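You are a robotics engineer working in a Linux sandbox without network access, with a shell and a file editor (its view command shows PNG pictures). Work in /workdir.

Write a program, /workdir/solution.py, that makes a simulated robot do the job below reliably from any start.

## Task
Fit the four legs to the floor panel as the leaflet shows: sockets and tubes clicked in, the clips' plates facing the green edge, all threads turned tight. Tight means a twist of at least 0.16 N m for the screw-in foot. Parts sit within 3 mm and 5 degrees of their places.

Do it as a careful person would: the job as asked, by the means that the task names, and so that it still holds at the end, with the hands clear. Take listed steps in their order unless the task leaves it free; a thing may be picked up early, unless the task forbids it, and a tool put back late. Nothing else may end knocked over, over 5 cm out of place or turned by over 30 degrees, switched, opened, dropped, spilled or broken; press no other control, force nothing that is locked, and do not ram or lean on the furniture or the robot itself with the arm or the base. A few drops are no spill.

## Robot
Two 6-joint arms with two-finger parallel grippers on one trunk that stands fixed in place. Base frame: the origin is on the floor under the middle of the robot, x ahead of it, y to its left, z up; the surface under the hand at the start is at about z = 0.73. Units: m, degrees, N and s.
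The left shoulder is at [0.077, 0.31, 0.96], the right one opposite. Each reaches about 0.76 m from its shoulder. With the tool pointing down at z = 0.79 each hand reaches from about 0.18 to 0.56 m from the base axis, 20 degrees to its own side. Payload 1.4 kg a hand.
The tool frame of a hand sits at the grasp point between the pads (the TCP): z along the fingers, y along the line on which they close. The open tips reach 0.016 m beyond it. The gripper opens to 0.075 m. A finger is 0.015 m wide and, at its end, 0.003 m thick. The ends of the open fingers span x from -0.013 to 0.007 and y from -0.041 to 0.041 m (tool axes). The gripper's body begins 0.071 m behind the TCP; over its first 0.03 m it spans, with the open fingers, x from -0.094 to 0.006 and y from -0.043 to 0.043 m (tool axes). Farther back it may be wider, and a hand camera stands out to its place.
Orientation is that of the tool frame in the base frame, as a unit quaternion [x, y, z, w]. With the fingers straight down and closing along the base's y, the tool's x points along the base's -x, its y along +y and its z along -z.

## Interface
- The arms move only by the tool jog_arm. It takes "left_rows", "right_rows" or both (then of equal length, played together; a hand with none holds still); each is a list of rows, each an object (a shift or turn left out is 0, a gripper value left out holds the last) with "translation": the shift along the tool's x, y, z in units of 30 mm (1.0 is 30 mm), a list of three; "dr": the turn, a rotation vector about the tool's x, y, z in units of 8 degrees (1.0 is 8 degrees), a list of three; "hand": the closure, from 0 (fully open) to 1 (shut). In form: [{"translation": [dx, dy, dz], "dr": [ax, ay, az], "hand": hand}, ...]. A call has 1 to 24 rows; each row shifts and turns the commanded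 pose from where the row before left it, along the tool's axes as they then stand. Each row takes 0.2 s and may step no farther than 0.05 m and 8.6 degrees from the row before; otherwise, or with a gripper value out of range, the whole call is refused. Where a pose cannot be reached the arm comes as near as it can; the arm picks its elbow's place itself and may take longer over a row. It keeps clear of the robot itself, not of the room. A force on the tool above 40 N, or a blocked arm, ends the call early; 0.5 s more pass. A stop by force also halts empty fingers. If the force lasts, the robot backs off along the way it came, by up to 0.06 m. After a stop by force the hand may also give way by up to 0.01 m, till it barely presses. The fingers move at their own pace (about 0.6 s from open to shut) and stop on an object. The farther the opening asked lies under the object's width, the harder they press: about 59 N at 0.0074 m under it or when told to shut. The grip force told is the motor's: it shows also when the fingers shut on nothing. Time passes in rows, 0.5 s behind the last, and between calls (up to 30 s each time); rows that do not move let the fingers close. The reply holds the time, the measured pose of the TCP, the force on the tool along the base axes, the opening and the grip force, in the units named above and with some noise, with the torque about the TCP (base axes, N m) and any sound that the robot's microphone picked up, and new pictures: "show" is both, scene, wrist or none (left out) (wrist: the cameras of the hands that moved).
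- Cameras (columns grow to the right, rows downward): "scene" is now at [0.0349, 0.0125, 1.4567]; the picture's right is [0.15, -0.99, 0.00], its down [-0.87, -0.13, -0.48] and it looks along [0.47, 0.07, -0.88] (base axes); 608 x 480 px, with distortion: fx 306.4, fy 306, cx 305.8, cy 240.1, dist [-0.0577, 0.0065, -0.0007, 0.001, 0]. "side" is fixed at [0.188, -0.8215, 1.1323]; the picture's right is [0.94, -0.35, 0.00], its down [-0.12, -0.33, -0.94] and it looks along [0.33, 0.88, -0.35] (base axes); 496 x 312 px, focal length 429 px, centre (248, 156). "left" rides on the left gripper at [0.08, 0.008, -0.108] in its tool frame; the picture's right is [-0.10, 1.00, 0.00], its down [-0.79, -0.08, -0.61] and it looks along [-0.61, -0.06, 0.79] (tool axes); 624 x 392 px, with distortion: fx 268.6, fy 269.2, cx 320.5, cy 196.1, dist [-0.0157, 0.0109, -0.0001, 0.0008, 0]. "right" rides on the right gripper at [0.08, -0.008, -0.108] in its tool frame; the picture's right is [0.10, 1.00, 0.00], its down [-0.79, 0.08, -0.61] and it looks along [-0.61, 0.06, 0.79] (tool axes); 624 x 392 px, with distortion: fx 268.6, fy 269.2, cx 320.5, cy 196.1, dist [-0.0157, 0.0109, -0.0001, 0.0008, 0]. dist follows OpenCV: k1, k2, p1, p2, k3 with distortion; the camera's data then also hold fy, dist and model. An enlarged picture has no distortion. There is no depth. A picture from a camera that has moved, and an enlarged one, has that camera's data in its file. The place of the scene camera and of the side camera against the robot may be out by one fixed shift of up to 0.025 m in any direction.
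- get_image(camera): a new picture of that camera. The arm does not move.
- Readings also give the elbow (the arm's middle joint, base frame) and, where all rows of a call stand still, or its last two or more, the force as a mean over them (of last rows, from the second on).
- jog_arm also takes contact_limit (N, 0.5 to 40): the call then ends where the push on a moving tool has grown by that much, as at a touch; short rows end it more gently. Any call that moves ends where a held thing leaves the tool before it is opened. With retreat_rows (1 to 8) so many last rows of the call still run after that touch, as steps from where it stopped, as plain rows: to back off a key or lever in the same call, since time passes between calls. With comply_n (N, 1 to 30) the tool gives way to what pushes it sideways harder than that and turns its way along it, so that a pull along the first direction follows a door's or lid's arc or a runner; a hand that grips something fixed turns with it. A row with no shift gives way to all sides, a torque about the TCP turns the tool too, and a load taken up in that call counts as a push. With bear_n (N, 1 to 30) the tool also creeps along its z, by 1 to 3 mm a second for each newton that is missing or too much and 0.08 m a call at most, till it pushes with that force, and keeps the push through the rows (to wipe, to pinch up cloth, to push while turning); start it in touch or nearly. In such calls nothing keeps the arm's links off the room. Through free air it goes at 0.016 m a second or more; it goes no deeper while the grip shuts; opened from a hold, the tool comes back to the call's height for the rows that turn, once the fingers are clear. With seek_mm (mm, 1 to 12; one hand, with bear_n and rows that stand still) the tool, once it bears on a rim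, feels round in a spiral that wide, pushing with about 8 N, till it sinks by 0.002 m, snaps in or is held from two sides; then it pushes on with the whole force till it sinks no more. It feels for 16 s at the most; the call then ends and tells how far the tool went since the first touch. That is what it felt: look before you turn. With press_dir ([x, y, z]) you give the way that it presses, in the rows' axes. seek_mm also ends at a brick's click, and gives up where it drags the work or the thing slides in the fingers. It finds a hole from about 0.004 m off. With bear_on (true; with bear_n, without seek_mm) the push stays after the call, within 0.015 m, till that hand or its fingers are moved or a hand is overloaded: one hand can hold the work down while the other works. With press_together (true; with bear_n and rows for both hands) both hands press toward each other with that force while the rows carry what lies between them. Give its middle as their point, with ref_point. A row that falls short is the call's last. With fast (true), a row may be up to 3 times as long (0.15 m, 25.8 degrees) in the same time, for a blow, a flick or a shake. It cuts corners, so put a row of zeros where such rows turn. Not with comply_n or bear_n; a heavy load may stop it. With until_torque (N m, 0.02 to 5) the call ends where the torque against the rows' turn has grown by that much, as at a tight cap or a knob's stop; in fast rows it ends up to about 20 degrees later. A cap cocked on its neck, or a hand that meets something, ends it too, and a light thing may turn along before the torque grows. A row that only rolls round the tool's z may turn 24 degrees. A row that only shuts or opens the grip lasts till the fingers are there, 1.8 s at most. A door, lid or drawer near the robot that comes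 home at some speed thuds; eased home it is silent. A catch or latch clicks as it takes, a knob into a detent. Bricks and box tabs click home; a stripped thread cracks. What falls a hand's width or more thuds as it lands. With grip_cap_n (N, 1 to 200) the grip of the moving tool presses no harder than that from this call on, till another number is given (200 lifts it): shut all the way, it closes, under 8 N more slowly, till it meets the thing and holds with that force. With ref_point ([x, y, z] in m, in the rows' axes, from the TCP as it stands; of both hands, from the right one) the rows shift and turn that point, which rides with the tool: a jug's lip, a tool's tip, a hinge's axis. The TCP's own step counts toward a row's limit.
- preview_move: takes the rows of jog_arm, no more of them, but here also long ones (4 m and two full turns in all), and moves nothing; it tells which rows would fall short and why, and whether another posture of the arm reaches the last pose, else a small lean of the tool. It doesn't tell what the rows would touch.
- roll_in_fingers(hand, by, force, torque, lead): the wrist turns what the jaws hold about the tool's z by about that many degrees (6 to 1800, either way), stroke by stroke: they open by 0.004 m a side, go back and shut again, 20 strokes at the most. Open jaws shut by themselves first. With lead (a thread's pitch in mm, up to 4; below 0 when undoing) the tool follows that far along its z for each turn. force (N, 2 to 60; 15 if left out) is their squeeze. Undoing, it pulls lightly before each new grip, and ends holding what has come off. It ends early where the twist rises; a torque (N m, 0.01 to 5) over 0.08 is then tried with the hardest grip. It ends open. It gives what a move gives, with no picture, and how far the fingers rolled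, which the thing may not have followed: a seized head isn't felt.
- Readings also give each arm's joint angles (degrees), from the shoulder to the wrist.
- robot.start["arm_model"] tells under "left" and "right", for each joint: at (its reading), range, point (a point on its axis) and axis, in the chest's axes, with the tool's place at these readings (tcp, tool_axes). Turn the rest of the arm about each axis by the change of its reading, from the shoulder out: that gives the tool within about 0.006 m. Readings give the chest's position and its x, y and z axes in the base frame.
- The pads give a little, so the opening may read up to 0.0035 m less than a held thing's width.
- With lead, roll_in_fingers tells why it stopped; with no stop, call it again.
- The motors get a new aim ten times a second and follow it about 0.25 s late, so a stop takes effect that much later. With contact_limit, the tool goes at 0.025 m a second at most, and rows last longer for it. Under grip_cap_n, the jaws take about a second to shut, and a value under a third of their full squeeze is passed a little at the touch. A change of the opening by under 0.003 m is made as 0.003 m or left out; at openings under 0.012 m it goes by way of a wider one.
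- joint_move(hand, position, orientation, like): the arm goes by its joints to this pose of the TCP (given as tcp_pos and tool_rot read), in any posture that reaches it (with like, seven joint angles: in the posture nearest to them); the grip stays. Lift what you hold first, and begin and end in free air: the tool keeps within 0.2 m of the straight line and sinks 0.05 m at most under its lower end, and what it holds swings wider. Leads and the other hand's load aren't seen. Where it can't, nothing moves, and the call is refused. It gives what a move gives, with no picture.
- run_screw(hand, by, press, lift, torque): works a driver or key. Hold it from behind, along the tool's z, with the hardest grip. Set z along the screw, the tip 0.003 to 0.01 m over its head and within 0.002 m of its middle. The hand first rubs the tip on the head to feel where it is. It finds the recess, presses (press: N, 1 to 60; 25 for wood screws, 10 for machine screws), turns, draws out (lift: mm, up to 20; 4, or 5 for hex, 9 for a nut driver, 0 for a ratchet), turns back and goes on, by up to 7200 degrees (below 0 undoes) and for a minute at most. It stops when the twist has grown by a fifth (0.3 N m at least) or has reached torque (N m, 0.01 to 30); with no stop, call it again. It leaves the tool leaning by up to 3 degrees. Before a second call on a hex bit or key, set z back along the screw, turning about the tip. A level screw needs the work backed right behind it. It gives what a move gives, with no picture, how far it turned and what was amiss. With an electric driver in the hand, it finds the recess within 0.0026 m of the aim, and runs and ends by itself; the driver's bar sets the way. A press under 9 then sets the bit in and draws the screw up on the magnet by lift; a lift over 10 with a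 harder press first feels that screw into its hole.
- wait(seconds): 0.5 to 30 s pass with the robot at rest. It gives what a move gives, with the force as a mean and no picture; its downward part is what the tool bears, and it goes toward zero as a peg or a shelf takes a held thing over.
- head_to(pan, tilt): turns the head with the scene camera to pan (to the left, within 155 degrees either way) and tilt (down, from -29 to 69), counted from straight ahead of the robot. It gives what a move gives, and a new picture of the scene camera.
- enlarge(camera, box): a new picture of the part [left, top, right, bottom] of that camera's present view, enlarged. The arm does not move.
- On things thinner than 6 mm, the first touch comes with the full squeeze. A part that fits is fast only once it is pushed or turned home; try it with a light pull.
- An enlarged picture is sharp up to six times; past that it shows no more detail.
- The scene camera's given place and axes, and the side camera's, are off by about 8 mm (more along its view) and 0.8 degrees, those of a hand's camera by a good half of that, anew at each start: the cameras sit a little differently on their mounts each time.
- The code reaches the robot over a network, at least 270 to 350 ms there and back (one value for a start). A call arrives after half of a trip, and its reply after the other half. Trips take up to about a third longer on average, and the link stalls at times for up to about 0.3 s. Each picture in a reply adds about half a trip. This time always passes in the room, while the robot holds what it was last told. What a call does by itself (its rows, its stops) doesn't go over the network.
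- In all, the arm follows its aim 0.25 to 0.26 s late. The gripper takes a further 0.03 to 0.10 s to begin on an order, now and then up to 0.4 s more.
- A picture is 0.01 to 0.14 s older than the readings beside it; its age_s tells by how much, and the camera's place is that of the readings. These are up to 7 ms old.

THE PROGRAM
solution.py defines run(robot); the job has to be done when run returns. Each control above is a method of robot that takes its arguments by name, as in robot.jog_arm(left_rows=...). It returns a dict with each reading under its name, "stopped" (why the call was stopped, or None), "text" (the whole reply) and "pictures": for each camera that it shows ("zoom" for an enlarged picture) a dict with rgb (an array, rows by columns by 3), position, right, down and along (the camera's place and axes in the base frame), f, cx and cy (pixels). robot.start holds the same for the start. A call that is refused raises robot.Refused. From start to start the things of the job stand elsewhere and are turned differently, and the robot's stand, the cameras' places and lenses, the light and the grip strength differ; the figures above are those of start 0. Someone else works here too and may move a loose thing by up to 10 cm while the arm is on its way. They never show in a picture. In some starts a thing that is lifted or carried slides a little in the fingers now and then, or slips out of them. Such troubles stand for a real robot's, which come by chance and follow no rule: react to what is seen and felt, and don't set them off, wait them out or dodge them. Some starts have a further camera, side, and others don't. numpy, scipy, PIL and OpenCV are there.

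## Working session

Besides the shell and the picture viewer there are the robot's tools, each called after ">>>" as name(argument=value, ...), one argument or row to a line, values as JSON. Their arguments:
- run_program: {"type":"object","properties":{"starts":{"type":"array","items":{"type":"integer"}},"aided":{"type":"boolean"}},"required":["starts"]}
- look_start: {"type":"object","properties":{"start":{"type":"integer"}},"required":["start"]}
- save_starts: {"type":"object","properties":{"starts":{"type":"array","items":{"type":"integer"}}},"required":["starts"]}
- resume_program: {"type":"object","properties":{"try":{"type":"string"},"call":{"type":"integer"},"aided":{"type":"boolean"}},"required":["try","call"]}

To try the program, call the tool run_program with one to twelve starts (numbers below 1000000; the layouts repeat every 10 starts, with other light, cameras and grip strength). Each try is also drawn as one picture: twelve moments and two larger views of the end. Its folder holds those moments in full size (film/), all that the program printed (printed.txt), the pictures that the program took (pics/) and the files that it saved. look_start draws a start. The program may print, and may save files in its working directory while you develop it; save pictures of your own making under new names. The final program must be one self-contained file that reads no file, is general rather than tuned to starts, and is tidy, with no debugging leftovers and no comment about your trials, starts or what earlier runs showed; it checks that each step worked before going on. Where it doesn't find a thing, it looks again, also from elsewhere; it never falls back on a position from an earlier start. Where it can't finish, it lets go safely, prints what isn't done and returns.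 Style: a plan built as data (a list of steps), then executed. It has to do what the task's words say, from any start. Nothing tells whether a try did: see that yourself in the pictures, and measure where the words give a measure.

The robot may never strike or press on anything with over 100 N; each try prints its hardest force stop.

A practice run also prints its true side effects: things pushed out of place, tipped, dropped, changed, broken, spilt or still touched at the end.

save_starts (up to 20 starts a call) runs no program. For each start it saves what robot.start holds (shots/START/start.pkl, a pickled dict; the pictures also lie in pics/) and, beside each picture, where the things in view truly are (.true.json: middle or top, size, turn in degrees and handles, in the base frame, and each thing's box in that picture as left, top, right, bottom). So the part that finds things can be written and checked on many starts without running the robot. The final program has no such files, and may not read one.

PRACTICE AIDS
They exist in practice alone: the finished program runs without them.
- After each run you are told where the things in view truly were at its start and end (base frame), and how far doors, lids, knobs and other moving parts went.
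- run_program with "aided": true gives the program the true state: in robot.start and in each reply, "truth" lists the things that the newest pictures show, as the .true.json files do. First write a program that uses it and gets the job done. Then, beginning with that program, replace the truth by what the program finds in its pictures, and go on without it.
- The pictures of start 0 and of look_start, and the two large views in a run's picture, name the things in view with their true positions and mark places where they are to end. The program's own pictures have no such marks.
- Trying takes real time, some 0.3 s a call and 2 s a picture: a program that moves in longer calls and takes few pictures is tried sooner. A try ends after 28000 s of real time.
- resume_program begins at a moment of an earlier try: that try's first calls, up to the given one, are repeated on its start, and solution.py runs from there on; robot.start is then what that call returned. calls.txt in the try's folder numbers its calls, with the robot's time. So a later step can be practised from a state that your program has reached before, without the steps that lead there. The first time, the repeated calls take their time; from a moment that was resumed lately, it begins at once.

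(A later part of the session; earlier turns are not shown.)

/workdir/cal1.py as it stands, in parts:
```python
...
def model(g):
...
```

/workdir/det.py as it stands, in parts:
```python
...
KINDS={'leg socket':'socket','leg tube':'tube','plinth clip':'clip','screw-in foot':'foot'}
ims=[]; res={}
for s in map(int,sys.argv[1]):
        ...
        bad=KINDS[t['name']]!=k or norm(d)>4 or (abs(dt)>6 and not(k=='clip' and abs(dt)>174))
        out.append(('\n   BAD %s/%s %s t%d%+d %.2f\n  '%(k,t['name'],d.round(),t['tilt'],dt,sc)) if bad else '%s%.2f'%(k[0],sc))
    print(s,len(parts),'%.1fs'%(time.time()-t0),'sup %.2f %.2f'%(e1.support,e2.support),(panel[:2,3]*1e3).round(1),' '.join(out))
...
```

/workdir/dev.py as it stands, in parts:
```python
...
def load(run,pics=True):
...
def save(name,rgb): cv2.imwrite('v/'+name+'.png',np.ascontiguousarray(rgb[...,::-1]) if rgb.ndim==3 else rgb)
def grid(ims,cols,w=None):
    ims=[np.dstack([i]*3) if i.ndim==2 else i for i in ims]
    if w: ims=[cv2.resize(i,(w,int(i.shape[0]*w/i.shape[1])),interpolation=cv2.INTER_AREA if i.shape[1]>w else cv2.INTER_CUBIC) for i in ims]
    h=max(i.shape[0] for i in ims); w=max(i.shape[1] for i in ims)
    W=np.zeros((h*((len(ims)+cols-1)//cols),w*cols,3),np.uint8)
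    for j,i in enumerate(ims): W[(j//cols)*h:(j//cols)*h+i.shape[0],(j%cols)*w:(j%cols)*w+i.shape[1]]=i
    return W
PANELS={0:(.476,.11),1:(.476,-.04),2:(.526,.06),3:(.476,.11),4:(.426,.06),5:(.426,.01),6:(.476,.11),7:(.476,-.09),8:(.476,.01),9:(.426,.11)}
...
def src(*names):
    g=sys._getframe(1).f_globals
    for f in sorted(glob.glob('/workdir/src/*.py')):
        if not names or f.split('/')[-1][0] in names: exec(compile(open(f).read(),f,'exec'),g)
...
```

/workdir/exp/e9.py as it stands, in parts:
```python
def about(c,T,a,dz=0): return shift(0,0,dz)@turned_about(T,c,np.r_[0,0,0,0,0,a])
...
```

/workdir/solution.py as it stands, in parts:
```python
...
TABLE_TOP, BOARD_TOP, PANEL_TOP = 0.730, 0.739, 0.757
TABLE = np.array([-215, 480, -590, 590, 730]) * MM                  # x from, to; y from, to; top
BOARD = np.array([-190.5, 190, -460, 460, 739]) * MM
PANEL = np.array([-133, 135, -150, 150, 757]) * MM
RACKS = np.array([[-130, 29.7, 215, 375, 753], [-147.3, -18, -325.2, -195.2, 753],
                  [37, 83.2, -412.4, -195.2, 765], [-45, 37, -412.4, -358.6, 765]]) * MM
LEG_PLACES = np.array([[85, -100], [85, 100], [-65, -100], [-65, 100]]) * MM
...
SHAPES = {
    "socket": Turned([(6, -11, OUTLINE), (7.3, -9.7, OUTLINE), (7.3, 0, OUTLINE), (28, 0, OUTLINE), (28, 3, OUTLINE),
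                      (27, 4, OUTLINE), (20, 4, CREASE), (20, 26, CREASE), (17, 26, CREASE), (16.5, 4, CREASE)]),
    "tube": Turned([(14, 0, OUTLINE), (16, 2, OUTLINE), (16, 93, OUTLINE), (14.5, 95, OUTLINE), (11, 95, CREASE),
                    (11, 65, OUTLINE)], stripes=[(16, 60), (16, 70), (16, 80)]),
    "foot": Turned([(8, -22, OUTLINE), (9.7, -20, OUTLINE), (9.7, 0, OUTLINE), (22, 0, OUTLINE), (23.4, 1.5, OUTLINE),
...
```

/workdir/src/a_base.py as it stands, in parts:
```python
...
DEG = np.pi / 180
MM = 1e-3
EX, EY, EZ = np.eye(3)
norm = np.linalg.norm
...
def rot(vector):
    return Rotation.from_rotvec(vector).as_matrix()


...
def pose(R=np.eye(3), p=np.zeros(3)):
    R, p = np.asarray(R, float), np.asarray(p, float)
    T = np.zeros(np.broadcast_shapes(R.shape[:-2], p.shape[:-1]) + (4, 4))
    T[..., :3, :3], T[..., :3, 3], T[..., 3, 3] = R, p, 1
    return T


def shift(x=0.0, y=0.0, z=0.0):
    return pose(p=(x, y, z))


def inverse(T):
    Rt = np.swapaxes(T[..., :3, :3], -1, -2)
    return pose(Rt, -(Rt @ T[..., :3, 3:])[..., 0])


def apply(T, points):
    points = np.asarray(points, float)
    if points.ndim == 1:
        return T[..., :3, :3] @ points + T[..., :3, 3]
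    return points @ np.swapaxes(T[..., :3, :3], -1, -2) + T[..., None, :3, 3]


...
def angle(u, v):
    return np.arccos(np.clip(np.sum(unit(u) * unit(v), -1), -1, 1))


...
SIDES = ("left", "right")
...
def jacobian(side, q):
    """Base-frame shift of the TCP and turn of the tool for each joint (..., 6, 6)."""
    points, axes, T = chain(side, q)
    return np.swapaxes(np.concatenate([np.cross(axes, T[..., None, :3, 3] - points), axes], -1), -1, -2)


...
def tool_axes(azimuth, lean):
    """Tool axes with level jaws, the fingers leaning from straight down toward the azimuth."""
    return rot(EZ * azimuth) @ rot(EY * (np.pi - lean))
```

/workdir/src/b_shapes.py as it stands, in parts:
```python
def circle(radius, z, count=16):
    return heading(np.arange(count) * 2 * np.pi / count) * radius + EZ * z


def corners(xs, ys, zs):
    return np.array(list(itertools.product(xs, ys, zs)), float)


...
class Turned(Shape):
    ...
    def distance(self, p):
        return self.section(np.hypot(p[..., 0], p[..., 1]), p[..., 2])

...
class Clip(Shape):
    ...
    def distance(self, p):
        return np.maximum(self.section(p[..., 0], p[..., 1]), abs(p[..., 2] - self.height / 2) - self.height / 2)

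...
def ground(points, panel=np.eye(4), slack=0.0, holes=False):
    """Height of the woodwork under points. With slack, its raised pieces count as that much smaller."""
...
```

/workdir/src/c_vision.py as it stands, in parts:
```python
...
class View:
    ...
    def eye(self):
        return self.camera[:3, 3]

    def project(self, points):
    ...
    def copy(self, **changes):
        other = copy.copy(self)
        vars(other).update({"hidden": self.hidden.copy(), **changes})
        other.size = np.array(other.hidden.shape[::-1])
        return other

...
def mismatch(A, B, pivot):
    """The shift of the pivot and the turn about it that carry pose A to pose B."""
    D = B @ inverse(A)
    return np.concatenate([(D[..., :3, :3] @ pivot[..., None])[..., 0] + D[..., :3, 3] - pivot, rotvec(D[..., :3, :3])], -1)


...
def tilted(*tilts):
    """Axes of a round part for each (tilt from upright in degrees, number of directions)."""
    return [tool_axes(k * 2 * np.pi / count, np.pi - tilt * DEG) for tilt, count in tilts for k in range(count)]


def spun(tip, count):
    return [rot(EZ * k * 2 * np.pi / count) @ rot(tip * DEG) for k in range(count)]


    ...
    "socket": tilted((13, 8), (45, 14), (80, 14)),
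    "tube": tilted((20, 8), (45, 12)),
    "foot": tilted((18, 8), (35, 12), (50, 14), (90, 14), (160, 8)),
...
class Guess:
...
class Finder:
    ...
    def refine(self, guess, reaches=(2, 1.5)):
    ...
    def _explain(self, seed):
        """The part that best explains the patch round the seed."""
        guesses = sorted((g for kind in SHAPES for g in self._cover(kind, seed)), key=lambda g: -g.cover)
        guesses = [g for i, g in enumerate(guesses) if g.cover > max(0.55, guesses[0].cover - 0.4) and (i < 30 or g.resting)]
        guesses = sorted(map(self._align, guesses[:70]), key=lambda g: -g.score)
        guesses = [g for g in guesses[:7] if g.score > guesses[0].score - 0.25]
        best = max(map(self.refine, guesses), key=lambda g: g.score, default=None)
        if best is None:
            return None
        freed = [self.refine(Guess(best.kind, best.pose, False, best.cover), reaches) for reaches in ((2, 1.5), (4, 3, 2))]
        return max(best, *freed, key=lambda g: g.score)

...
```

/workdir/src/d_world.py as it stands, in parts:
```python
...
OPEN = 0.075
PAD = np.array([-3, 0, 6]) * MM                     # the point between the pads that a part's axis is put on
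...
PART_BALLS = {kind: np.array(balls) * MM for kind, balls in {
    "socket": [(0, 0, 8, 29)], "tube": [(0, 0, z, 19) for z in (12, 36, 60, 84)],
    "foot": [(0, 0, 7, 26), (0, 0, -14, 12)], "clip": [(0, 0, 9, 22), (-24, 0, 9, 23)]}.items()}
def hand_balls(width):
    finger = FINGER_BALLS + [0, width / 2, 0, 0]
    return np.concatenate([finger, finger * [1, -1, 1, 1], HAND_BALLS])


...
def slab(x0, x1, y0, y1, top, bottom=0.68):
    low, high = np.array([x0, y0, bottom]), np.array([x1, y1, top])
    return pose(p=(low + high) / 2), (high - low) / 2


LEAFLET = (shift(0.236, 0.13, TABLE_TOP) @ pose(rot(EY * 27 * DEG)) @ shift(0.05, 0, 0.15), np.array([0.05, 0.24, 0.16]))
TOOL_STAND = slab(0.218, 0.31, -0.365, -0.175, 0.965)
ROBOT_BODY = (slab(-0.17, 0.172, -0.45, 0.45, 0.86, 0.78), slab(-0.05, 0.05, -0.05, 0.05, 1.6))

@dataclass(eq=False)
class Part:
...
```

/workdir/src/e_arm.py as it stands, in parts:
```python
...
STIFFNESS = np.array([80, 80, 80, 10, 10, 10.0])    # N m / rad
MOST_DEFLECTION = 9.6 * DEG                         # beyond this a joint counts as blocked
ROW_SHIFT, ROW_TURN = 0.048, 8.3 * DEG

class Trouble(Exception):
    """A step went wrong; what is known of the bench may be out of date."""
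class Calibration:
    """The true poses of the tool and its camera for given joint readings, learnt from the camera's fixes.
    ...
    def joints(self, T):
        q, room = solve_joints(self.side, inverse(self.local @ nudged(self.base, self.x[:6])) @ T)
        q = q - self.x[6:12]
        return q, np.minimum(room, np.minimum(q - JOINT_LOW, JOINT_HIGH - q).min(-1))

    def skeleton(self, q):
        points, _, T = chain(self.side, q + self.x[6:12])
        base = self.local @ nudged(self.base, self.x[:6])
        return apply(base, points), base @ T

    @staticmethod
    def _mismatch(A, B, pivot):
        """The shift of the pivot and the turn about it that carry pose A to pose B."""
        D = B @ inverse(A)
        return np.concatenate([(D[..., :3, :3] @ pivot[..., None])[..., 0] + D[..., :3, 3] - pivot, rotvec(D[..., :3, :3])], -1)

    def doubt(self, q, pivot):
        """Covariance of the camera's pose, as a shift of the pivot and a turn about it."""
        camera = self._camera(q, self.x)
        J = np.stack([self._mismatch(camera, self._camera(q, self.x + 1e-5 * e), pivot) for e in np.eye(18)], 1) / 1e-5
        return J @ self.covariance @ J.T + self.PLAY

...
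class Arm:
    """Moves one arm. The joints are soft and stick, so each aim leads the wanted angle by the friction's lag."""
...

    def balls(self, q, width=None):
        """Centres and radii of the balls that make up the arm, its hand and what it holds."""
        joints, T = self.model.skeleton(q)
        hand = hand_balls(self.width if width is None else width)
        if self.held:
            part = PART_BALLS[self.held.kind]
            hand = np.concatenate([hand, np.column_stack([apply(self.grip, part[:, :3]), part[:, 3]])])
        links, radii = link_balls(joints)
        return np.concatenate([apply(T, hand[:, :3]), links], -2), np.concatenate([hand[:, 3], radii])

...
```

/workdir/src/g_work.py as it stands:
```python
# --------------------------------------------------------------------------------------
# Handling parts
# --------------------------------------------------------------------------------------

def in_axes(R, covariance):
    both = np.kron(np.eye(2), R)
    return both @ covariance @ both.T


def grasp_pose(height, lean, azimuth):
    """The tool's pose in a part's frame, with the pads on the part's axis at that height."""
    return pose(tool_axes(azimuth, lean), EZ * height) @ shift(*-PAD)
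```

```bash
cd /workdir && export OMP_NUM_THREADS=1 OPENBLAS_NUM_THREADS=1; python - <<'E'
s=open('det.py').read()
s=s.replace("        out.append(","        if k=='tube' and 60<t['tilt']<120: k='t[%d]'%((np.arctan2(T[1,2],T[0,2])/DEG-t['yaw']+45)%360-45)\n        out.append(").replace("(k[0],sc)","(k if '[' in k else k[0],sc)")
open('det.py','w').write(s)
E
python det.py 0123456789 | grep -o "t\[[-0-9]*\]" | tr '\n' ' '; python det.py 0 x
```

```text
t[74] t[269] t[269] t[90] t[90] t[270] t[89] t[268] t[267] t[266] t[269] t[91] t[270] t[90] t[88] t[89] t[90] t[270] t[269] t[269] t[268] t[75] t[-39] t[58] t[60] t[-1] t[-10] t[-6] t[268] t[270] t[270] t[269] t[270] t[90] t[90] t[0] 0 13 11.0s sup 0.73 0.99 [-0.1  0. ] s0.88 f0.84 t[74]0.82 s0.86 f0.82 s0.87 f0.89 s0.87 f0.84 t[269]0.85 t0.76 c0.71 c0.79
```

View /workdir/v/a.png

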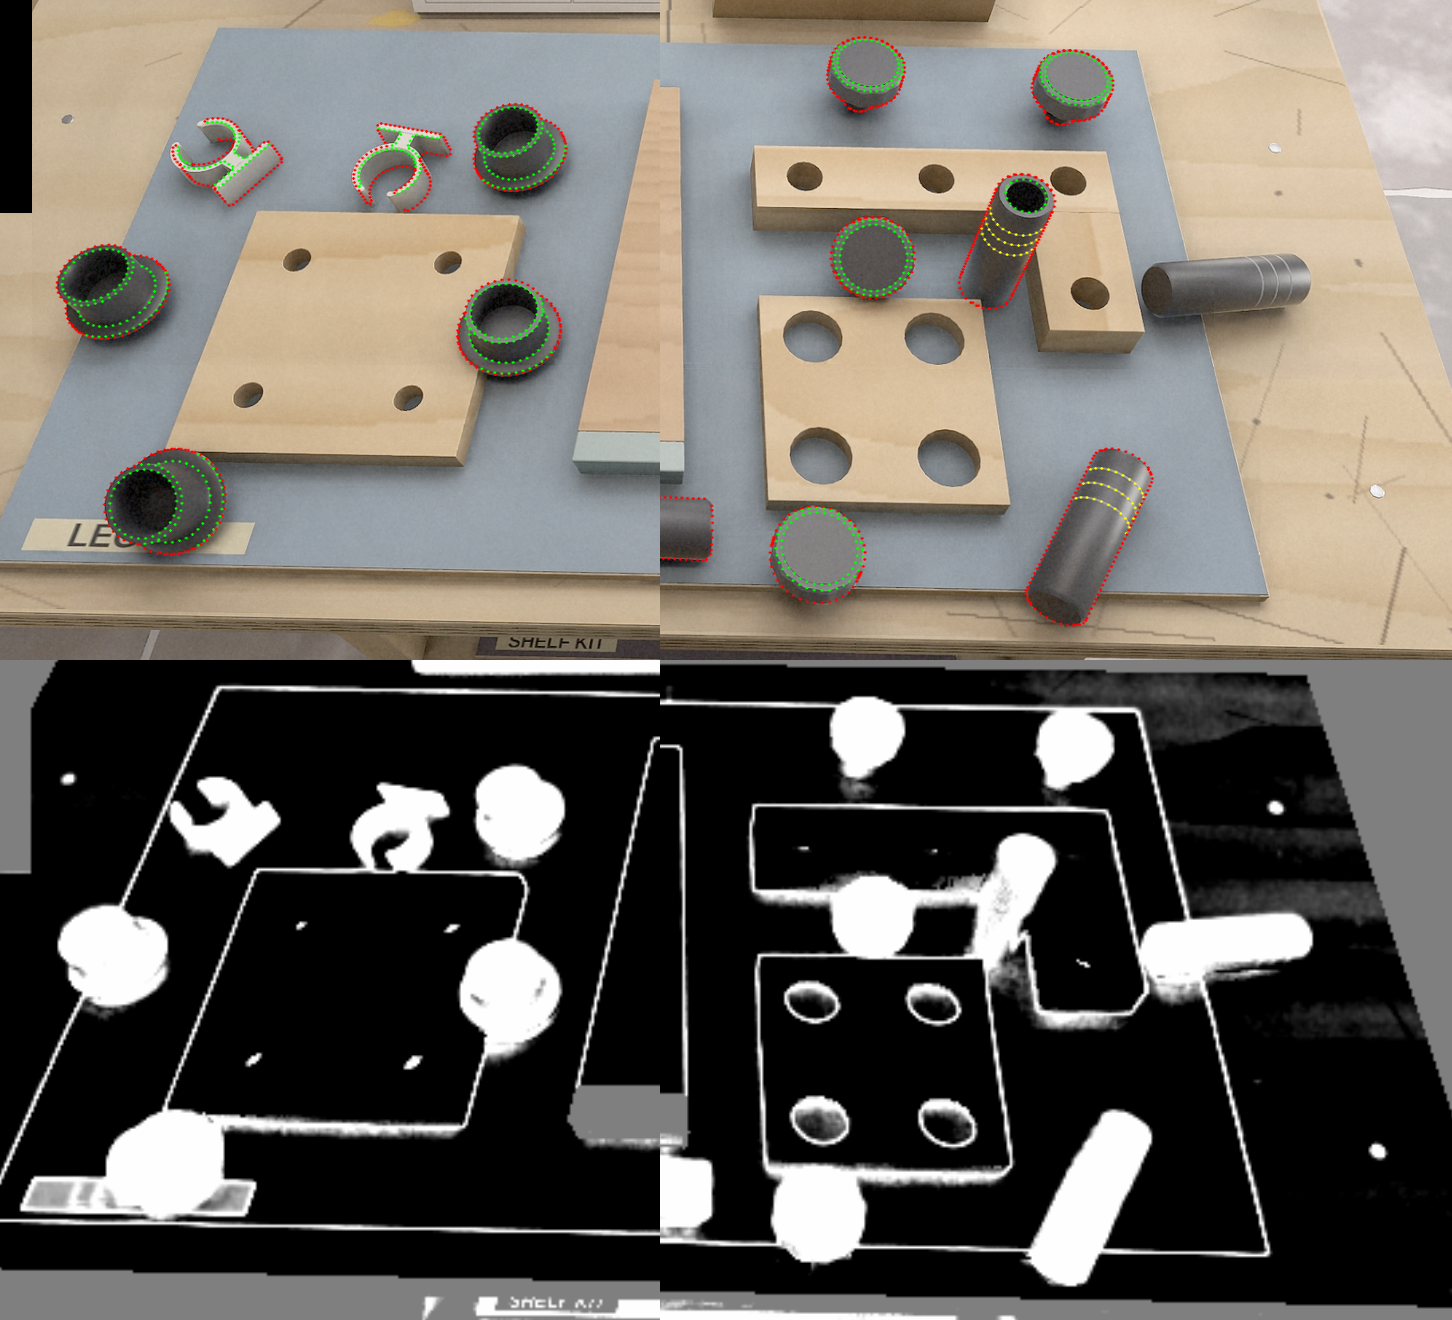

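```bash
cd /workdir && export OMP_NUM_THREADS=1 OPENBLAS_NUM_THREADS=1; python - <<'E'
s=open('src/c_vision.py').read()
s=s.replace('"tube": tilted((20, 8), (45, 12)),','"tube": tilted((20, 8), (45, 12), (78, 30), (102, 30)),')
s=s.replace("""        return max(best, *freed, key=lambda g: g.score)""","""        best = max(best, *freed, key=lambda g: g.score)
        if best.kind == "tube":
            reversed_pose = best.pose @ pose(rot(EX * np.pi), 2 * SHAPES["tube"].middle)
            best = max(best, self.refine(Guess("tube", reversed_pose, best.resting, best.cover)), key=lambda g: g.score)
        return best""")
open('src/c_vision.py','w').write(s)
s=open('det.py').read()
s=s.replace("        if k=='tube' and 60<t['tilt']<120: k='t[%d]'%((np.arctan2(T[1,2],T[0,2])/DEG-t['yaw']+45)%360-45)\n","""        if k=='tube':
            u=v.project(m); cv=v.copy(hidden=v.hidden*0); im=(255*np.minimum(v.rgb/255.,1)**.6).astype(np.uint8); cv2.circle(im,tuple(v.project(apply(T,EZ*.108)).astype(int).tolist()),7,(255,0,0),-1); tubes.append(cv2.getRectSubPix(im,(260,260),tuple(map(float,u))))
""").replace("ims=[]; res={}","ims=[]; res={}; tubes=[]")+"save('b',grid(tubes,10,150))\n"
open('det.py','w').write(s)
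E
python det.py 0123456789
```

```text
0 14 13.1s sup 0.73 0.99 [-0.1  0. ] s0.88 f0.84 t0.82 s0.86 f0.82 s0.87 f0.89 s0.87 f0.84 t0.85 t0.76 t0.76 c0.71 c0.79
1 14 9.6s sup 0.71 0.99 [-0.1 -0.1] s0.94 f0.90 s0.96 s0.97 s0.88 f0.79 f0.91 t0.69 f0.80 t0.83 t0.79 t0.80 c0.75 c0.68
2 14 9.6s sup 0.75 0.99 [0.  0.1] s0.92 f0.89 f0.85 t0.90 t0.72 s0.88 s0.87 t0.77 s0.84 f0.74 t0.76 c0.77 c0.78 f0.82
3 14 9.7s sup 0.67 0.99 [-0.2  0. ] s0.82 f0.86 s0.98 f0.81 f0.81 f0.81 t0.89 t0.87 s0.86 t0.87 s0.93 t0.71 c0.67 c0.73
4 14 12.6s sup 0.66 0.99 [-0. -0.] f0.92 f0.91 s0.85 t0.73 s0.86 s0.93 f0.92 s0.91 f0.69 t0.72 t0.79 t0.76 c0.74 c0.71
5 14 9.7s sup 0.82 0.99 [ 0.1 -0.1] s0.85 f0.96 f0.74 f0.91 s0.96 t0.76 s0.88 f0.87 s0.92 t0.78 t0.85 t0.79 
   BAD clip/plinth clip [-1. -4.  2.] t0+4 0.68
   c0.74
6 14 10.0s sup 0.73 0.99 [-0.  -0.1] s0.90 f0.84 s0.97 s0.98 
   BAD foot/screw-in foot [3. 0. 0.] t55+7 0.73
   t0.83 f0.75 t0.85 t0.80 s0.85 t0.78 f0.63 c0.70 c0.77
7 14 8.3s sup 0.72 0.99 [-0.  -0.1] f0.88 f0.87 s0.96 s0.85 s0.89 f0.82 t0.66 t0.83 s0.89 t0.80 f0.82 t0.85 c0.71 c0.72
8 14 10.2s sup 0.70 0.99 [ 0.2 -0. ] s0.81 s0.97 t0.81 f0.80 t0.78 t0.76 f0.66 f0.88 f0.89 s0.86 t0.81 s0.83 c0.74 c0.71
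9 14 9.0s sup 0.73 0.99 [ 0. -0.] s0.93 f0.95 f0.87 f0.77 s0.78 s0.89 t0.88 s0.88 f0.87 t0.82 t0.79 t0.81 c0.73 c0.72
```

View /workdir/v/b.png

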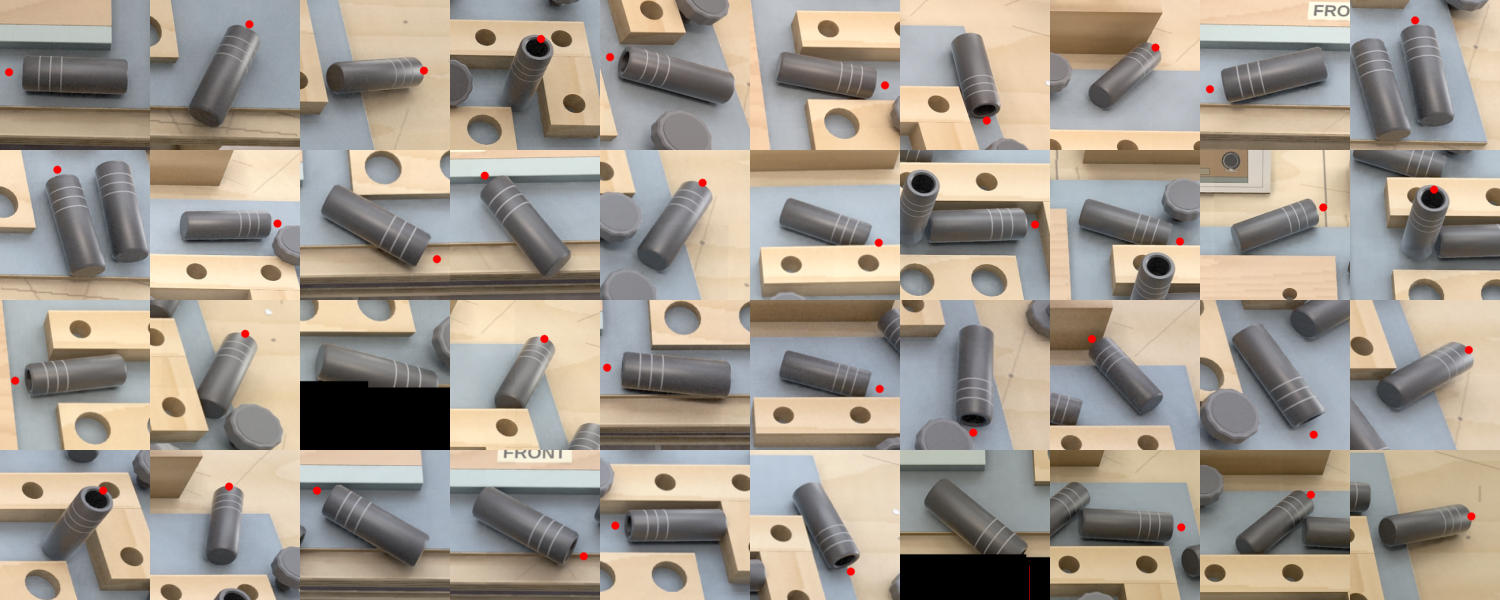

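```bash
cd /workdir && export OMP_NUM_THREADS=1 OPENBLAS_NUM_THREADS=1; python - <<'E'
s=open('src/d_world.py').read()
a=s.index('@dataclass(eq=False)')
s=s[:a]+'''@dataclass(frozen=True)
class Seat:
    """How a kind of part goes onto a leg."""
    height: float                                   # of the part's origin when it is pushed in
    tip: float                                      # z of its leading end
    depth: float                                    # how far it slides in
    slack: float                                    # how far short of that it may stop, not yet pushed home


SEATS = {"socket": Seat(0.757, -0.011, 0.011, 0.005), "tube": Seat(0.761, 0.0, 0.022, 0.007),
         "clip": Seat(0.783, 0.0, 0.073, 0.004), "foot": Seat(0.865, -0.022, 0.013, 0.005)}
THREAD_PITCH, THREAD_TURN = 3 * MM, 1095 * DEG      # from where the foot drops in to its stop


@dataclass(eq=False)
class Part:
    kind: str
    pose: np.ndarray
    state: str = "loose"                            # loose, held, placed (on its leg, not yet home) or fitted
    leg: int = None
    turned: float = 0.0                             # how far a foot has been screwed in

    @property
    def shape(self):
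        return SHAPES[self.kind]

    @property
    def middle(self):
        return apply(self.pose, self.shape.middle)

    @property
    def pieces(self):
        return [apply(self.pose, piece) for piece in self.shape.pieces]


class Bench:
    """What stands round the robot, in the board's frame."""

    def __init__(self, base):
        self.parts = []
        self.panel = np.eye(4)
        self.tall = [LEAFLET, TOOL_STAND] + [(base @ T, half) for T, half in ROBOT_BODY]

    def move_panel(self, T):
        for part in self.parts:
            if part.leg is not None:
                part.pose = T @ inverse(self.panel) @ part.pose
        self.panel = T

    def seat(self, kind, leg):
        return self.panel @ shift(*LEG_PLACES[leg], SEATS[kind].height)

    def on_leg(self, kind, leg):
        return next((part for part in self.parts if part.kind == kind and part.leg == leg), None)

    def loose(self, kind):
        return [part for part in self.parts if part.kind == kind and part.state == "loose"]

    def gap(self, centres, radii, skip=(), most=0.06, woodwork=True):
        """The least gap between each set of balls (..., balls, 3) and everything but the skipped parts."""
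        shape = centres.shape[:-1]
        centres, radii = centres.reshape(-1, 3), np.broadcast_to(radii, shape).ravel()
        gap = np.full(len(centres), most)
        low = np.flatnonzero(centres[:, 2] - radii < 0.885 + most)
        panel, panel_half = slab(*PANEL)
        floor = [slab(*block) for block in (TABLE, BOARD, *RACKS)] + [(self.panel @ panel, panel_half)]
        lowest = low[centres[low, 2] - radii[low] < RACKS[:, 4].max() + most]
        for boxes, chosen, margin in ((floor if woodwork else [], lowest, 0), (self.tall, slice(None), 0.008)):
            for T, half in boxes:
                a, b, c = abs(T[:3, :3].T @ (centres[chosen] - T[:3, 3]).T) - half[:, None]
                outside = np.sqrt(np.maximum(a, 0) ** 2 + np.maximum(b, 0) ** 2 + np.maximum(c, 0) ** 2)
                inside = np.minimum(np.maximum(np.maximum(a, b), c), 0)
                gap[chosen] = np.minimum(gap[chosen], outside + inside - radii[chosen] - margin)
        x, y, z = centres[low].T
        for part in self.parts:
            if part.state != "held" and part not in skip:
                px, py, pz = part.middle
                near = low[(x - px) ** 2 + (y - py) ** 2 + (z - pz) ** 2 < (part.shape.radius + most + radii[low]) ** 2]
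                if len(near):
                    gap[near] = np.minimum(gap[near], part.shape.distance(apply(inverse(part.pose), centres[near])) - radii[near])
        return gap.reshape(shape).min(-1)


'''
open('src/d_world.py','w').write(s)
E
git init -q . 2>/dev/null; printf 'runs\nshots\nv\ndata\npics\nstart0\n__pycache__\n' > .gitignore; rm -f src/g_work.py; cat > src/g_plan.py <<'E'
# --------------------------------------------------------------------------------------
# Choosing grasps, and resting places where one grasp cannot do it all
# --------------------------------------------------------------------------------------

FINGER_ROOM = 7 * MM                                # on each side of a part, while the fingers go round it
STAND_OFF = 0.048                                   # the hand looks at a part from this far back
MOST_DEFLECTION = 20 * DEG                          # of a joint, in a short push
MOVE_COST = 10.0


@dataclass
class Grasp:
    """The tool's pose in a part's frame. On a round part it may be spun about the part's axis."""
    tool: np.ndarray
    width: float
    cost: float = 0.0

    @property
    def opening(self):
        return min(OPEN, self.width + 2 * FINGER_ROOM)

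    @property
    def lean(self):
        """From along the part's axis; above zero the hand's camera sees the part's side."""
        return np.arctan2(-self.tool[2, 0], -self.tool[2, 2])


def grasps_of(kind, *groups):
    """The grasps at each (place in mm, width, cost, leans, azimuths) in which the hand clears the part."""
    shape, grasps = SHAPES[kind], []
    for place, width, cost, leans, azimuths in groups:
        for lean, azimuth in itertools.product(leans, azimuths):
            tool = pose(tool_axes(azimuth * DEG, lean * DEG), np.array(place) * MM) @ shift(*-PAD)
            grasp = Grasp(tool, width * MM, cost)
            spread_out, shut = hand_balls(grasp.opening), hand_balls(grasp.width)
            way_in = np.array([tool @ shift(0, 0, -back) for back in np.linspace(0, STAND_OFF, 13)])
            if ((shape.distance(apply(way_in, spread_out[:, :3])) - spread_out[:, 3]).min() > 0.8 * MM
                    and (shape.distance(apply(tool, shut[:, :3])) - shut[:, 3]).min() > -0.8 * MM):
                grasps.append(grasp)
    return grasps


ALL_LEANS = [*range(-170, 0, 10), *range(0, 60, 5), *range(60, 181, 10)]
RING_AZIMUTHS = [base + turn for base in (0, 180) for turn in (0, -20, 20, -38, 38)]
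GRASPS = {
    "socket": grasps_of("socket", ((0, 0, 20), 41, 0, ALL_LEANS, [0]), ((0, 0, 2), 56, 3, ALL_LEANS, [0])),
    "tube": grasps_of("tube", *(((0, 0, z), 32, cost, ALL_LEANS, [0])
                                for z, cost in ((20, 0.3), (34, 0.2), (48, 0.2), (62, 0.1), (77, 0), (85, 0.5)))),
    "foot": grasps_of("foot", ((0, 0, 9), 46.5, 0, ALL_LEANS, [0]), ((0, 0, 3), 46.5, 0.3, ALL_LEANS, [0]),
                      ((0, 0, 14), 46.5, 0.3, ALL_LEANS, [0]), ((0, 0, -16), 19.4, 0.5, ALL_LEANS, [0])),
    "clip": grasps_of("clip", ((0, 0, 14), 39.8, 0, range(-50, 51, 10), RING_AZIMUTHS),
                      ((0, 0, 9), 39.8, 1, range(-130, 131, 20), (0, 180)),
                      *(((-9, y, 14), 49.5, 4, range(-130, 131, 15), (90, -90)) for y in (-12, 12))),
}


def spins_of(kind, step):
    return pose(rot(np.arange(0, 360, step)[:, None] * DEG * EZ)) if SHAPES[kind].round else np.eye(4)[None]


def torque_per_newton(side, q):
    """The joint torques that press straight down at the TCP."""
    return -jacobian(side, q)[..., 2, :]


def firmest_push(side, q):
    return MOST_DEFLECTION / abs(torque_per_newton(side, q) / STIFFNESS).max(-1)


class Options:
    """What it costs each arm to take or leave a part at one pose, with each grasp and spin.

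    The costs start out hopeful; check() adds what it takes to keep clear of the things round about.
    """

    def __init__(self, cell, kind, place, grasps, arms, part=None, seated=False, step=15, lenient=False):
        self.bench, self.place, self.grasps, self.arms, self.part = cell.bench, place, grasps, arms, part
        self.lift = SEATS[kind].depth + 0.012 if seated else 0.04
        self.least_room, self.least_gap = (1.0 * DEG, -2 * MM) if lenient else (3.5 * DEG, 1.0 * MM)
        tools = (place @ spins_of(kind, step))[None] @ np.array([grasp.tool for grasp in grasps])[:, None]
        lean = angle(tools[..., :3, 2], -EZ)
        extremes = np.array([[89, 0, -122], [-76, 0, -84], [-3, 20, 0], [-3, -20, 0]]) * MM
        lowest = (apply(tools, extremes)[..., 2] - [0.02, 0.02, 0, 0]).min(-1)
        usable = (lean < 80 * DEG) & (lowest > TABLE_TOP + 0.003)
        own = np.array([grasp.cost for grasp in grasps])[:, None] + (3 if seated else 1.2) * (lean / (45 * DEG)) ** 2
        if seated:
            own += np.array([2.0 * (-58 * DEG < grasp.lean < -18 * DEG) for grasp in grasps])[:, None]
        self.tools, self.costs = tools, np.full((len(arms),) + lean.shape, np.inf)
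        for costs, arm in zip(self.costs, arms):
            q, room = arm.model.joints(tools[usable])
            cost = own[usable] + self._strain(room) + 0.5 * (q[:, 5] / 1.5) ** 2 + 0.5 * q[:, 4] ** 2
            if seated and kind in ("socket", "tube"):
                reached = np.isfinite(cost)
                cost[reached] += np.clip((33 - firmest_push(arm.side, q[reached])) / 2, 0, 6)
            costs[usable] = cost
        self.cost = self.costs.min(-1)
        self.checked = ~np.isfinite(self.cost)

    def _strain(self, room):
        return np.where(room > self.least_room, 3 * np.maximum(1 - room / (16 * DEG), 0) ** 2, np.inf)

    def check(self, a, g):
        if not self.checked[a, g]:
            arm, costs = self.arms[a], self.costs[a, g]
            spins = np.flatnonzero(np.isfinite(costs))
            tools = self.tools[g, spins]
            way = np.array([tools] + [tools @ shift(0, 0, -back) for back in (0.018, STAND_OFF)]
                           + [shift(0, 0, up) @ tools for up in (self.lift / 2, self.lift)])
            q, room = arm.model.joints(way)
            centres, radii = arm.balls(q, self.grasps[g].opening, loaded=False)
            gap = self.bench.gap(centres, radii + 4 * MM * (radii > 0.0125), [self.part], 0.012).min(0)
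            costs[spins] += np.where(gap > self.least_gap, 4 * (np.maximum(0.009 - gap, 0) / 0.006) ** 2, np.inf)
            costs[spins] += np.where(room.min(0) > self.least_room, 0, np.inf)
            self.cost[a, g], self.checked[a, g] = costs.min(), True

    def best(self, bias=0.0):
        """The arm, grasp and tool pose that cost least, with a bias for each; None where there is none."""
        while True:
            total = self.costs + bias
            a, g, spin = np.unravel_index(total.argmin(), total.shape)
            if not np.isfinite(total[a, g, spin]):
                return None
            if self.checked[a, g]:
                return self.arms[a], self.grasps[g], self.tools[g, spin]
            self.check(a, g)


def resting_places(bench, kind, skip, lying):
    """Poses, spread over the flat and free places of the board and the panel, at which a part can be set down."""
    shape = SHAPES[kind]
    reach = 0.055 if lying and kind == "tube" else 0.034 if lying or kind == "clip" else 0.02
    places = corners(np.arange(-0.15, 0.171, 0.02), np.arange(-0.42, 0.421, 0.02), [0])
    under = ground(places[:, None] + np.concatenate([circle(r, 0, 20) for r in (reach, reach / 2, 0)]), bench.panel, holes=True)
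    round_about = ground(places[:, None] + circle(max(reach, 0.035) + 0.01, 0), bench.panel)
    places[:, 2] = under[:, -1]
    places = places[(np.ptp(under, axis=1) == 0) & (round_about.max(1) <= places[:, 2])]
    free = bench.gap(places[:, None] + EZ * 0.025, np.zeros(1), skip, 0.1, woodwork=False)
    merit = np.where(free > shape.radius * (lying or kind != "tube") + 0.025, free + 2 * (places[:, 2] - BOARD_TOP), -np.inf)
    if kind == "clip":
        axes = spun(EX * 0, 8) + spun(EY * -90, 4) * lying
    else:
        axes = tilted(({"socket": 109, "tube": 90, "foot": 63}[kind], 8)) if lying else tilted((0, 1))
    poses = []
    for _ in range(12 if len(axes) > 1 else 30):
        if not np.isfinite(merit.max(initial=-np.inf)):
            break
        place = places[merit.argmax()]
        merit[norm(places - place, axis=1) < (0.09 if len(axes) > 1 else 0.05)] = -np.inf
        poses += [pose(R, place - R @ shape.middle * [1, 1, 0] - EZ * (shape.points @ R[2]).min()) for R in axes]
    return poses


@dataclass
class Move:
    part: Part
    arm: "Arm"
    grasp: Grasp
    place: np.ndarray                               # where it is set down on the way; None: it goes to its leg
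    cost: float


def cheapest_chain(sources, stations, goal, bias):
    """The first move of the cheapest way, by up to three moves, from a source over stations to the goal."""
    stops, count = sources + stations + [goal], len(sources)
    table = np.array([stop.cost.ravel() for stop in stops], np.float32) + np.float32(bias / 2)
    hops = np.array([(table + row).min(1) for row in table]) + MOVE_COST
    hops[:, :count] = np.inf
    np.fill_diagonal(hops, np.inf)
    while True:
        to_go, onward = np.append(np.full(len(stops) - 1, np.inf), 0), []
        for _ in range(3):
            onward.append((hops + to_go).argmin(1))
            to_go = np.append((hops + to_go).min(1)[:-1], 0)
        chain_ = [int(to_go[:count].argmin())]
        if not np.isfinite(to_go[chain_[0]]):
            return None
        while chain_[-1] < len(stops) - 1:
            chain_.append(onward.pop()[chain_[-1]])
        ways = [np.unravel_index((table[i] + table[j]).argmin(), goal.cost.shape) for i, j in zip(chain_, chain_[1:])]
        doubtful = [(i, way) for way, *ends in zip(ways, chain_, chain_[1:]) for i in ends if not stops[i].checked[way]]
        if not doubtful:
            first, second, (a, g) = stops[chain_[0]], stops[chain_[1]], ways[0]
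            return Move(first.part, goal.arms[a], goal.grasps[g], None if second is goal else second.place, to_go[chain_[0]])
        for i, way in doubtful:
            stops[i].check(*way)
        for i in {i for i, _ in doubtful}:
            table[i] = stops[i].cost.ravel() + bias / 2
            least = (table + table[i]).min(1) + MOVE_COST
            hops[i], hops[:, i] = (np.where(np.isfinite(line), least, np.inf) for line in (hops[i], hops[:, i]))


def plan_move(cell, kind, leg, dither=0.0):
    """The next move that brings a loose part of this kind toward the leg. Dither varies the choice after a failure."""
    bench, arms, grasps = cell.bench, list(cell.arms.values()), GRASPS[kind]
    bias = cell.random.uniform(0, dither, len(arms) * len(grasps))
    sources = [Options(cell, kind, part.pose, grasps, arms, part) for part in bench.loose(kind)]
    if not sources:
        raise Trouble(f"no loose {kind} is to be seen")
    for source in sources:
        source.costs += cell.random.uniform(0, dither)
        source.cost = source.costs.min(-1)
    goal = Options(cell, kind, bench.seat(kind, leg), grasps, arms, seated=True)
    stations, move = [], cheapest_chain(sources, [], goal, bias)
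    for lying, good_enough in ((False, 2.3 * MOVE_COST), (True, 3.8 * MOVE_COST)):
        if move is None or move.cost > good_enough + dither:
            stations += [Options(cell, kind, place, grasps, arms, step=20) for place in resting_places(bench, kind, (), lying)]
            move = cheapest_chain(sources, stations, goal, bias)
    if move is None:
        raise Trouble(f"no {kind} can be brought to leg {leg + 1}")
    return move


def plan_strokes(cell, foot):
    """The arm and grasp with which a foot on its leg is best turned, and the spins at which a stroke begins and ends."""
    step, seat = 5 * DEG, cell.bench.seat("foot", foot.leg)
    best = (-np.inf,)
    for arm, grasp in itertools.product(cell.arms.values(), GRASPS["foot"]):
        if grasp.cost == 0 and -11 * DEG < grasp.lean < 51 * DEG:
            tools = seat @ spins_of("foot", 5) @ grasp.tool
            q, room = arm.model.joints(np.array([tools, shift(0, 0, -0.01) @ tools, tools @ shift(0, 0, -0.03)]))
            good = (room[:2].min(0) > 7 * DEG) & (room[2] > 2 * DEG) & (q[0, :, 2] > 30 * DEG)
            if good.any():
                centres, radii = arm.balls(q[1, good], grasp.opening + 0.004, loaded=False)
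                good[good] = cell.bench.gap(centres, radii, [foot], 0.012) > 4 * MM
            for first in np.flatnonzero(good):
                length = int(np.append(np.roll(good, -first)[:25], False).argmin()) - 1
                spanned = np.roll(q[0], -first, 0)[:length + 1]
                merit = length * step - 1.2 * abs(grasp.lean) - 0.2 * abs(spanned[:, 5]).max()
                if length * step > 20 * DEG and merit > best[0]:
                    best = (merit, arm, grasp, (first + length) * step, first * step)
    if len(best) == 1:
        raise Trouble(f"no hand has room to turn the foot of leg {foot.leg + 1}")
    return best[1:]


E
python - <<'E'
s=open('/workdir/src/e_arm.py').read()
s=s.replace("MOST_DEFLECTION = 9.6 * DEG                         # beyond this a joint counts as blocked\n","")
a=s.index('    @staticmethod\n    def _mismatch'); b=s.index('    def doubt(')
s=s[:a]+s[b:]
s=s.replace("self._mismatch(","mismatch(")
s=s.replace("def balls(self, q, width=None):","def balls(self, q, width=None, loaded=True):").replace("        if self.held:\n            part = PART_BALLS","        if self.held and loaded:\n            part = PART_BALLS")
open('/workdir/src/e_arm.py','w').write(s)
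E
cat > pl.py <<'E'
from dev import *
import time,types
t0=time.time(); src('a','b','c','d','e','g'); print('load %.1f'%(time.time()-t0),{k:len(v) for k,v in GRASPS.items()})
LAY=pickle.load(open('data/layouts.pkl','rb'))
def fake(s,parts=None):
    base=shift(-PANELS[s][0]+.001,-PANELS[s][1],0); arms={}
    for side in SIDES:
        a=Arm.__new__(Arm); a.side=side; a.model=Calibration(side,base,np.eye(4)); a.held=None; a.width=OPEN; arms[side]=a
    b=Bench(base); b.parts=[Part(k,T) for k,T in (parts or LAY[s])]
    return types.SimpleNamespace(arms=arms,bench=b,random=np.random.default_rng(0))
def simulate(c,verbose=True):
    ok=True; total=0
    for kind,legs in(('socket',(0,1,2,3)),('tube',(0,1,2,3)),('clip',(2,3)),('foot',(0,1,2,3))):
        out=[]
        for leg in legs:
            txt=''
            for i in range(5):
                t=time.time()
                try: m=plan_move(c,kind,leg)
                except Trouble as e: txt+=' FAIL %s'%[(p.middle*1e3).round() for p in c.bench.loose(kind)]; ok=False; break
                total+=1; dt=time.time()-t
                txt+=('%.0f:'%m.cost if i==0 else '>')+'%s%d/%d'%(m.arm.side[0].upper(),round(apply(m.grasp.tool,PAD)[2]*1e3),round(m.grasp.lean/DEG))+('[%.0fs]'%dt if dt>2 else '')
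                if m.place is None:
                    m.part.pose,m.part.state,m.part.leg=c.bench.seat(kind,leg),'fitted',leg
                    if kind=='foot':
                        try: a,g,h,l=plan_strokes(c,m.part); txt+=' ~%s%d:%d'%(a.side[0].upper(),round(g.lean/DEG),round((h-l)/DEG))
                        except Trouble: txt+=' NOSTROKE'; ok=False
                    break
                m.part.pose=m.place; txt+='@t%d'%round(angle(m.place[:3,2],EZ)/DEG)
            out.append(txt)
        if verbose: print('   ',kind[0],' | '.join(out))
    return ok,total
if __name__=='__main__':
    for s in map(int,sys.argv[1]):
        t=time.time(); print(s,simulate(fake(s)),'%.0fs'%(time.time()-t))
E
python pl.py 0123456789
```

```text
load 0.5 {'socket': 68, 'tube': 225, 'foot': 144, 'clip': 174}
    s 12:L20/25 | 10:L20/5 | 10:L20/5 | 10:L20/-10
    t 12:R77/30 | 23:R48/60 | 21:R77/60 | 24:L77/-50
    c 23:L14/30 | 34:L14/0@t0>L14/-20
    f 12:R9/30 ~L40:110 | 10:L9/15 ~L15:120 | 10:R9/15 ~L5:120 | 11:L9/0 ~L0:120
0 (True, 15) 1s
    s 11:R20/10 | 11:L20/20 | 11:L20/20 | 10:L20/0
    t 27:R62/-60 | 30:R48/-60@t0>L77/20 |  FAIL [array([   9., -217.,  755.]), array([ 168., -329.,  755.])] |  FAIL [array([   9., -217.,  755.]), array([ 168., -329.,  755.])]
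    c 19:L14/30 | 29:L14/0@t0>L14/0
    f 11:R9/20 ~R20:115 | 13:R9/35 ~L35:120 | 10:R9/0 ~R0:120 | 11:R14/15 ~L0:120
1 (False, 14) 4s
    s 15:L20/40 | 11:L20/20 | 10:L20/10 | 11:L20/5
    t 18:R77/70 | 19:L85/45 | 20:R77/70 |  FAIL [array([ 136., -351.,  755.])]
    c 21:L14/40 |  FAIL [array([181., 267., 749.])]
    f 13:R9/35 ~R40:75 | 11:L9/25 ~L40:115 | 10:R9/10 ~R5:120 | 20:L14/20 ~L0:120
2 (False, 12) 1s
    s 11:L20/25 | 10:L20/5 | 10:L20/0 | 10:L20/0
    t 17:R62/60 | 21:L48/60 | 27:R62/-70@t0>R77/5 | 30:R48/-70@t0>R77/35
    c 23:L14/30 | 25:L14/-25
    f 12:R9/30 ~L40:110 | 12:L9/25 ~L15:120 | 10:R9/10 ~L5:120 | 13:L9/35 ~L0:120
3 (True, 16) 2s
    s 11:L20/20 | 10:L20/0 | 10:L20/0 | 13:L20/-20
    t 10:R77/15 | 33:R48/-60@t0>L77/5 |  FAIL [array([  15., -289.,  755.]), array([179., -85., 755.])] |  FAIL [array([  15., -289.,  755.]), array([179., -85., 755.])]
    c 14:L14/0 | 19:L14/30
    f 11:R9/15 ~R20:120 | 10:L9/10 ~L5:120 | 10:R9/0 ~R0:120 |  FAIL [array([  66., -509.,  749.])]
4 (False, 12) 4s
    s 11:L20/25 | 10:L20/5 | 10:L20/0 | 10:L20/5
    t 28:L85/-60 | 30:R48/90@t90>L62/60 | 32:R48/-90@t90>L85/70 | 34:R20/90@t90>L77/-40
    c 23:L14/30 | 19:L14/-20
    f 10:R9/10 ~R10:120 | 13:R9/35 ~L10:120 | 13:R9/40 ~R0:120 | 17:R9/-60 ~L0:120
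5 (True, 17) 6s
    s 12:L20/25 | 10:L20/5 | 10:L20/0 | 12:L20/30
    t 20:R77/55 | 27:R77/-70@t0>L77/10 | 26:R48/-60 | 37:R20/110@t90>L77/70
    c 31:L14/20 |  FAIL [array([185.,  76., 748.])]
    f 12:R9/30 ~L40:110 | 16:R9/60 ~L15:120 | 24:R9/-60 ~L5:120 |  FAIL [array([ -19., -536.,  749.])]
6 (False, 14) 3s
    s 11:R20/20 | 12:L20/25 | 12:L20/30 | 10:L20/0
    t 10:R77/10 | 22:R77/45 | 32:R77/90@t90>R77/70 | 34:R20/110@t90>L48/55
    c 21:L14/40 |  FAIL [array([184., 235., 748.])]
    f 11:R9/15 ~R15:115 | 12:R9/30 ~L40:110 | 10:R9/0 ~R0:120 | 10:R9/5 ~L5:120
7 (False, 15) 2s
    s 11:R20/20 | 11:L20/15 | 10:L20/10 | 12:L20/25
    t 23:R85/-40 | 19:L77/70 | 22:R20/60 |  FAIL [array([  14., -310.,  755.])]
    c 23:L14/30 | 38:L14/30@t0>L14/0
    f 11:R9/20 ~R30:120 | 15:R9/45 ~L25:120 | 11:R9/5 ~R0:120 |  FAIL [array([   7., -524.,  749.])]
8 (False, 13) 3s
    s 11:L20/15 | 10:L20/0 | 11:L20/20 | 11:L20/-10
    t 25:R77/70 | 23:R77/50 | 28:L77/-120@t90>L77/45 | 37:R48/110@t90>L77/70
    c 22:L14/30 | 25:L14/-10
    f 11:R9/20 ~L25:115 | 11:L9/25 ~L5:120 | 10:R9/5 ~L0:120 | 14:R9/40 ~L0:120
9 (True, 16) 4s
```

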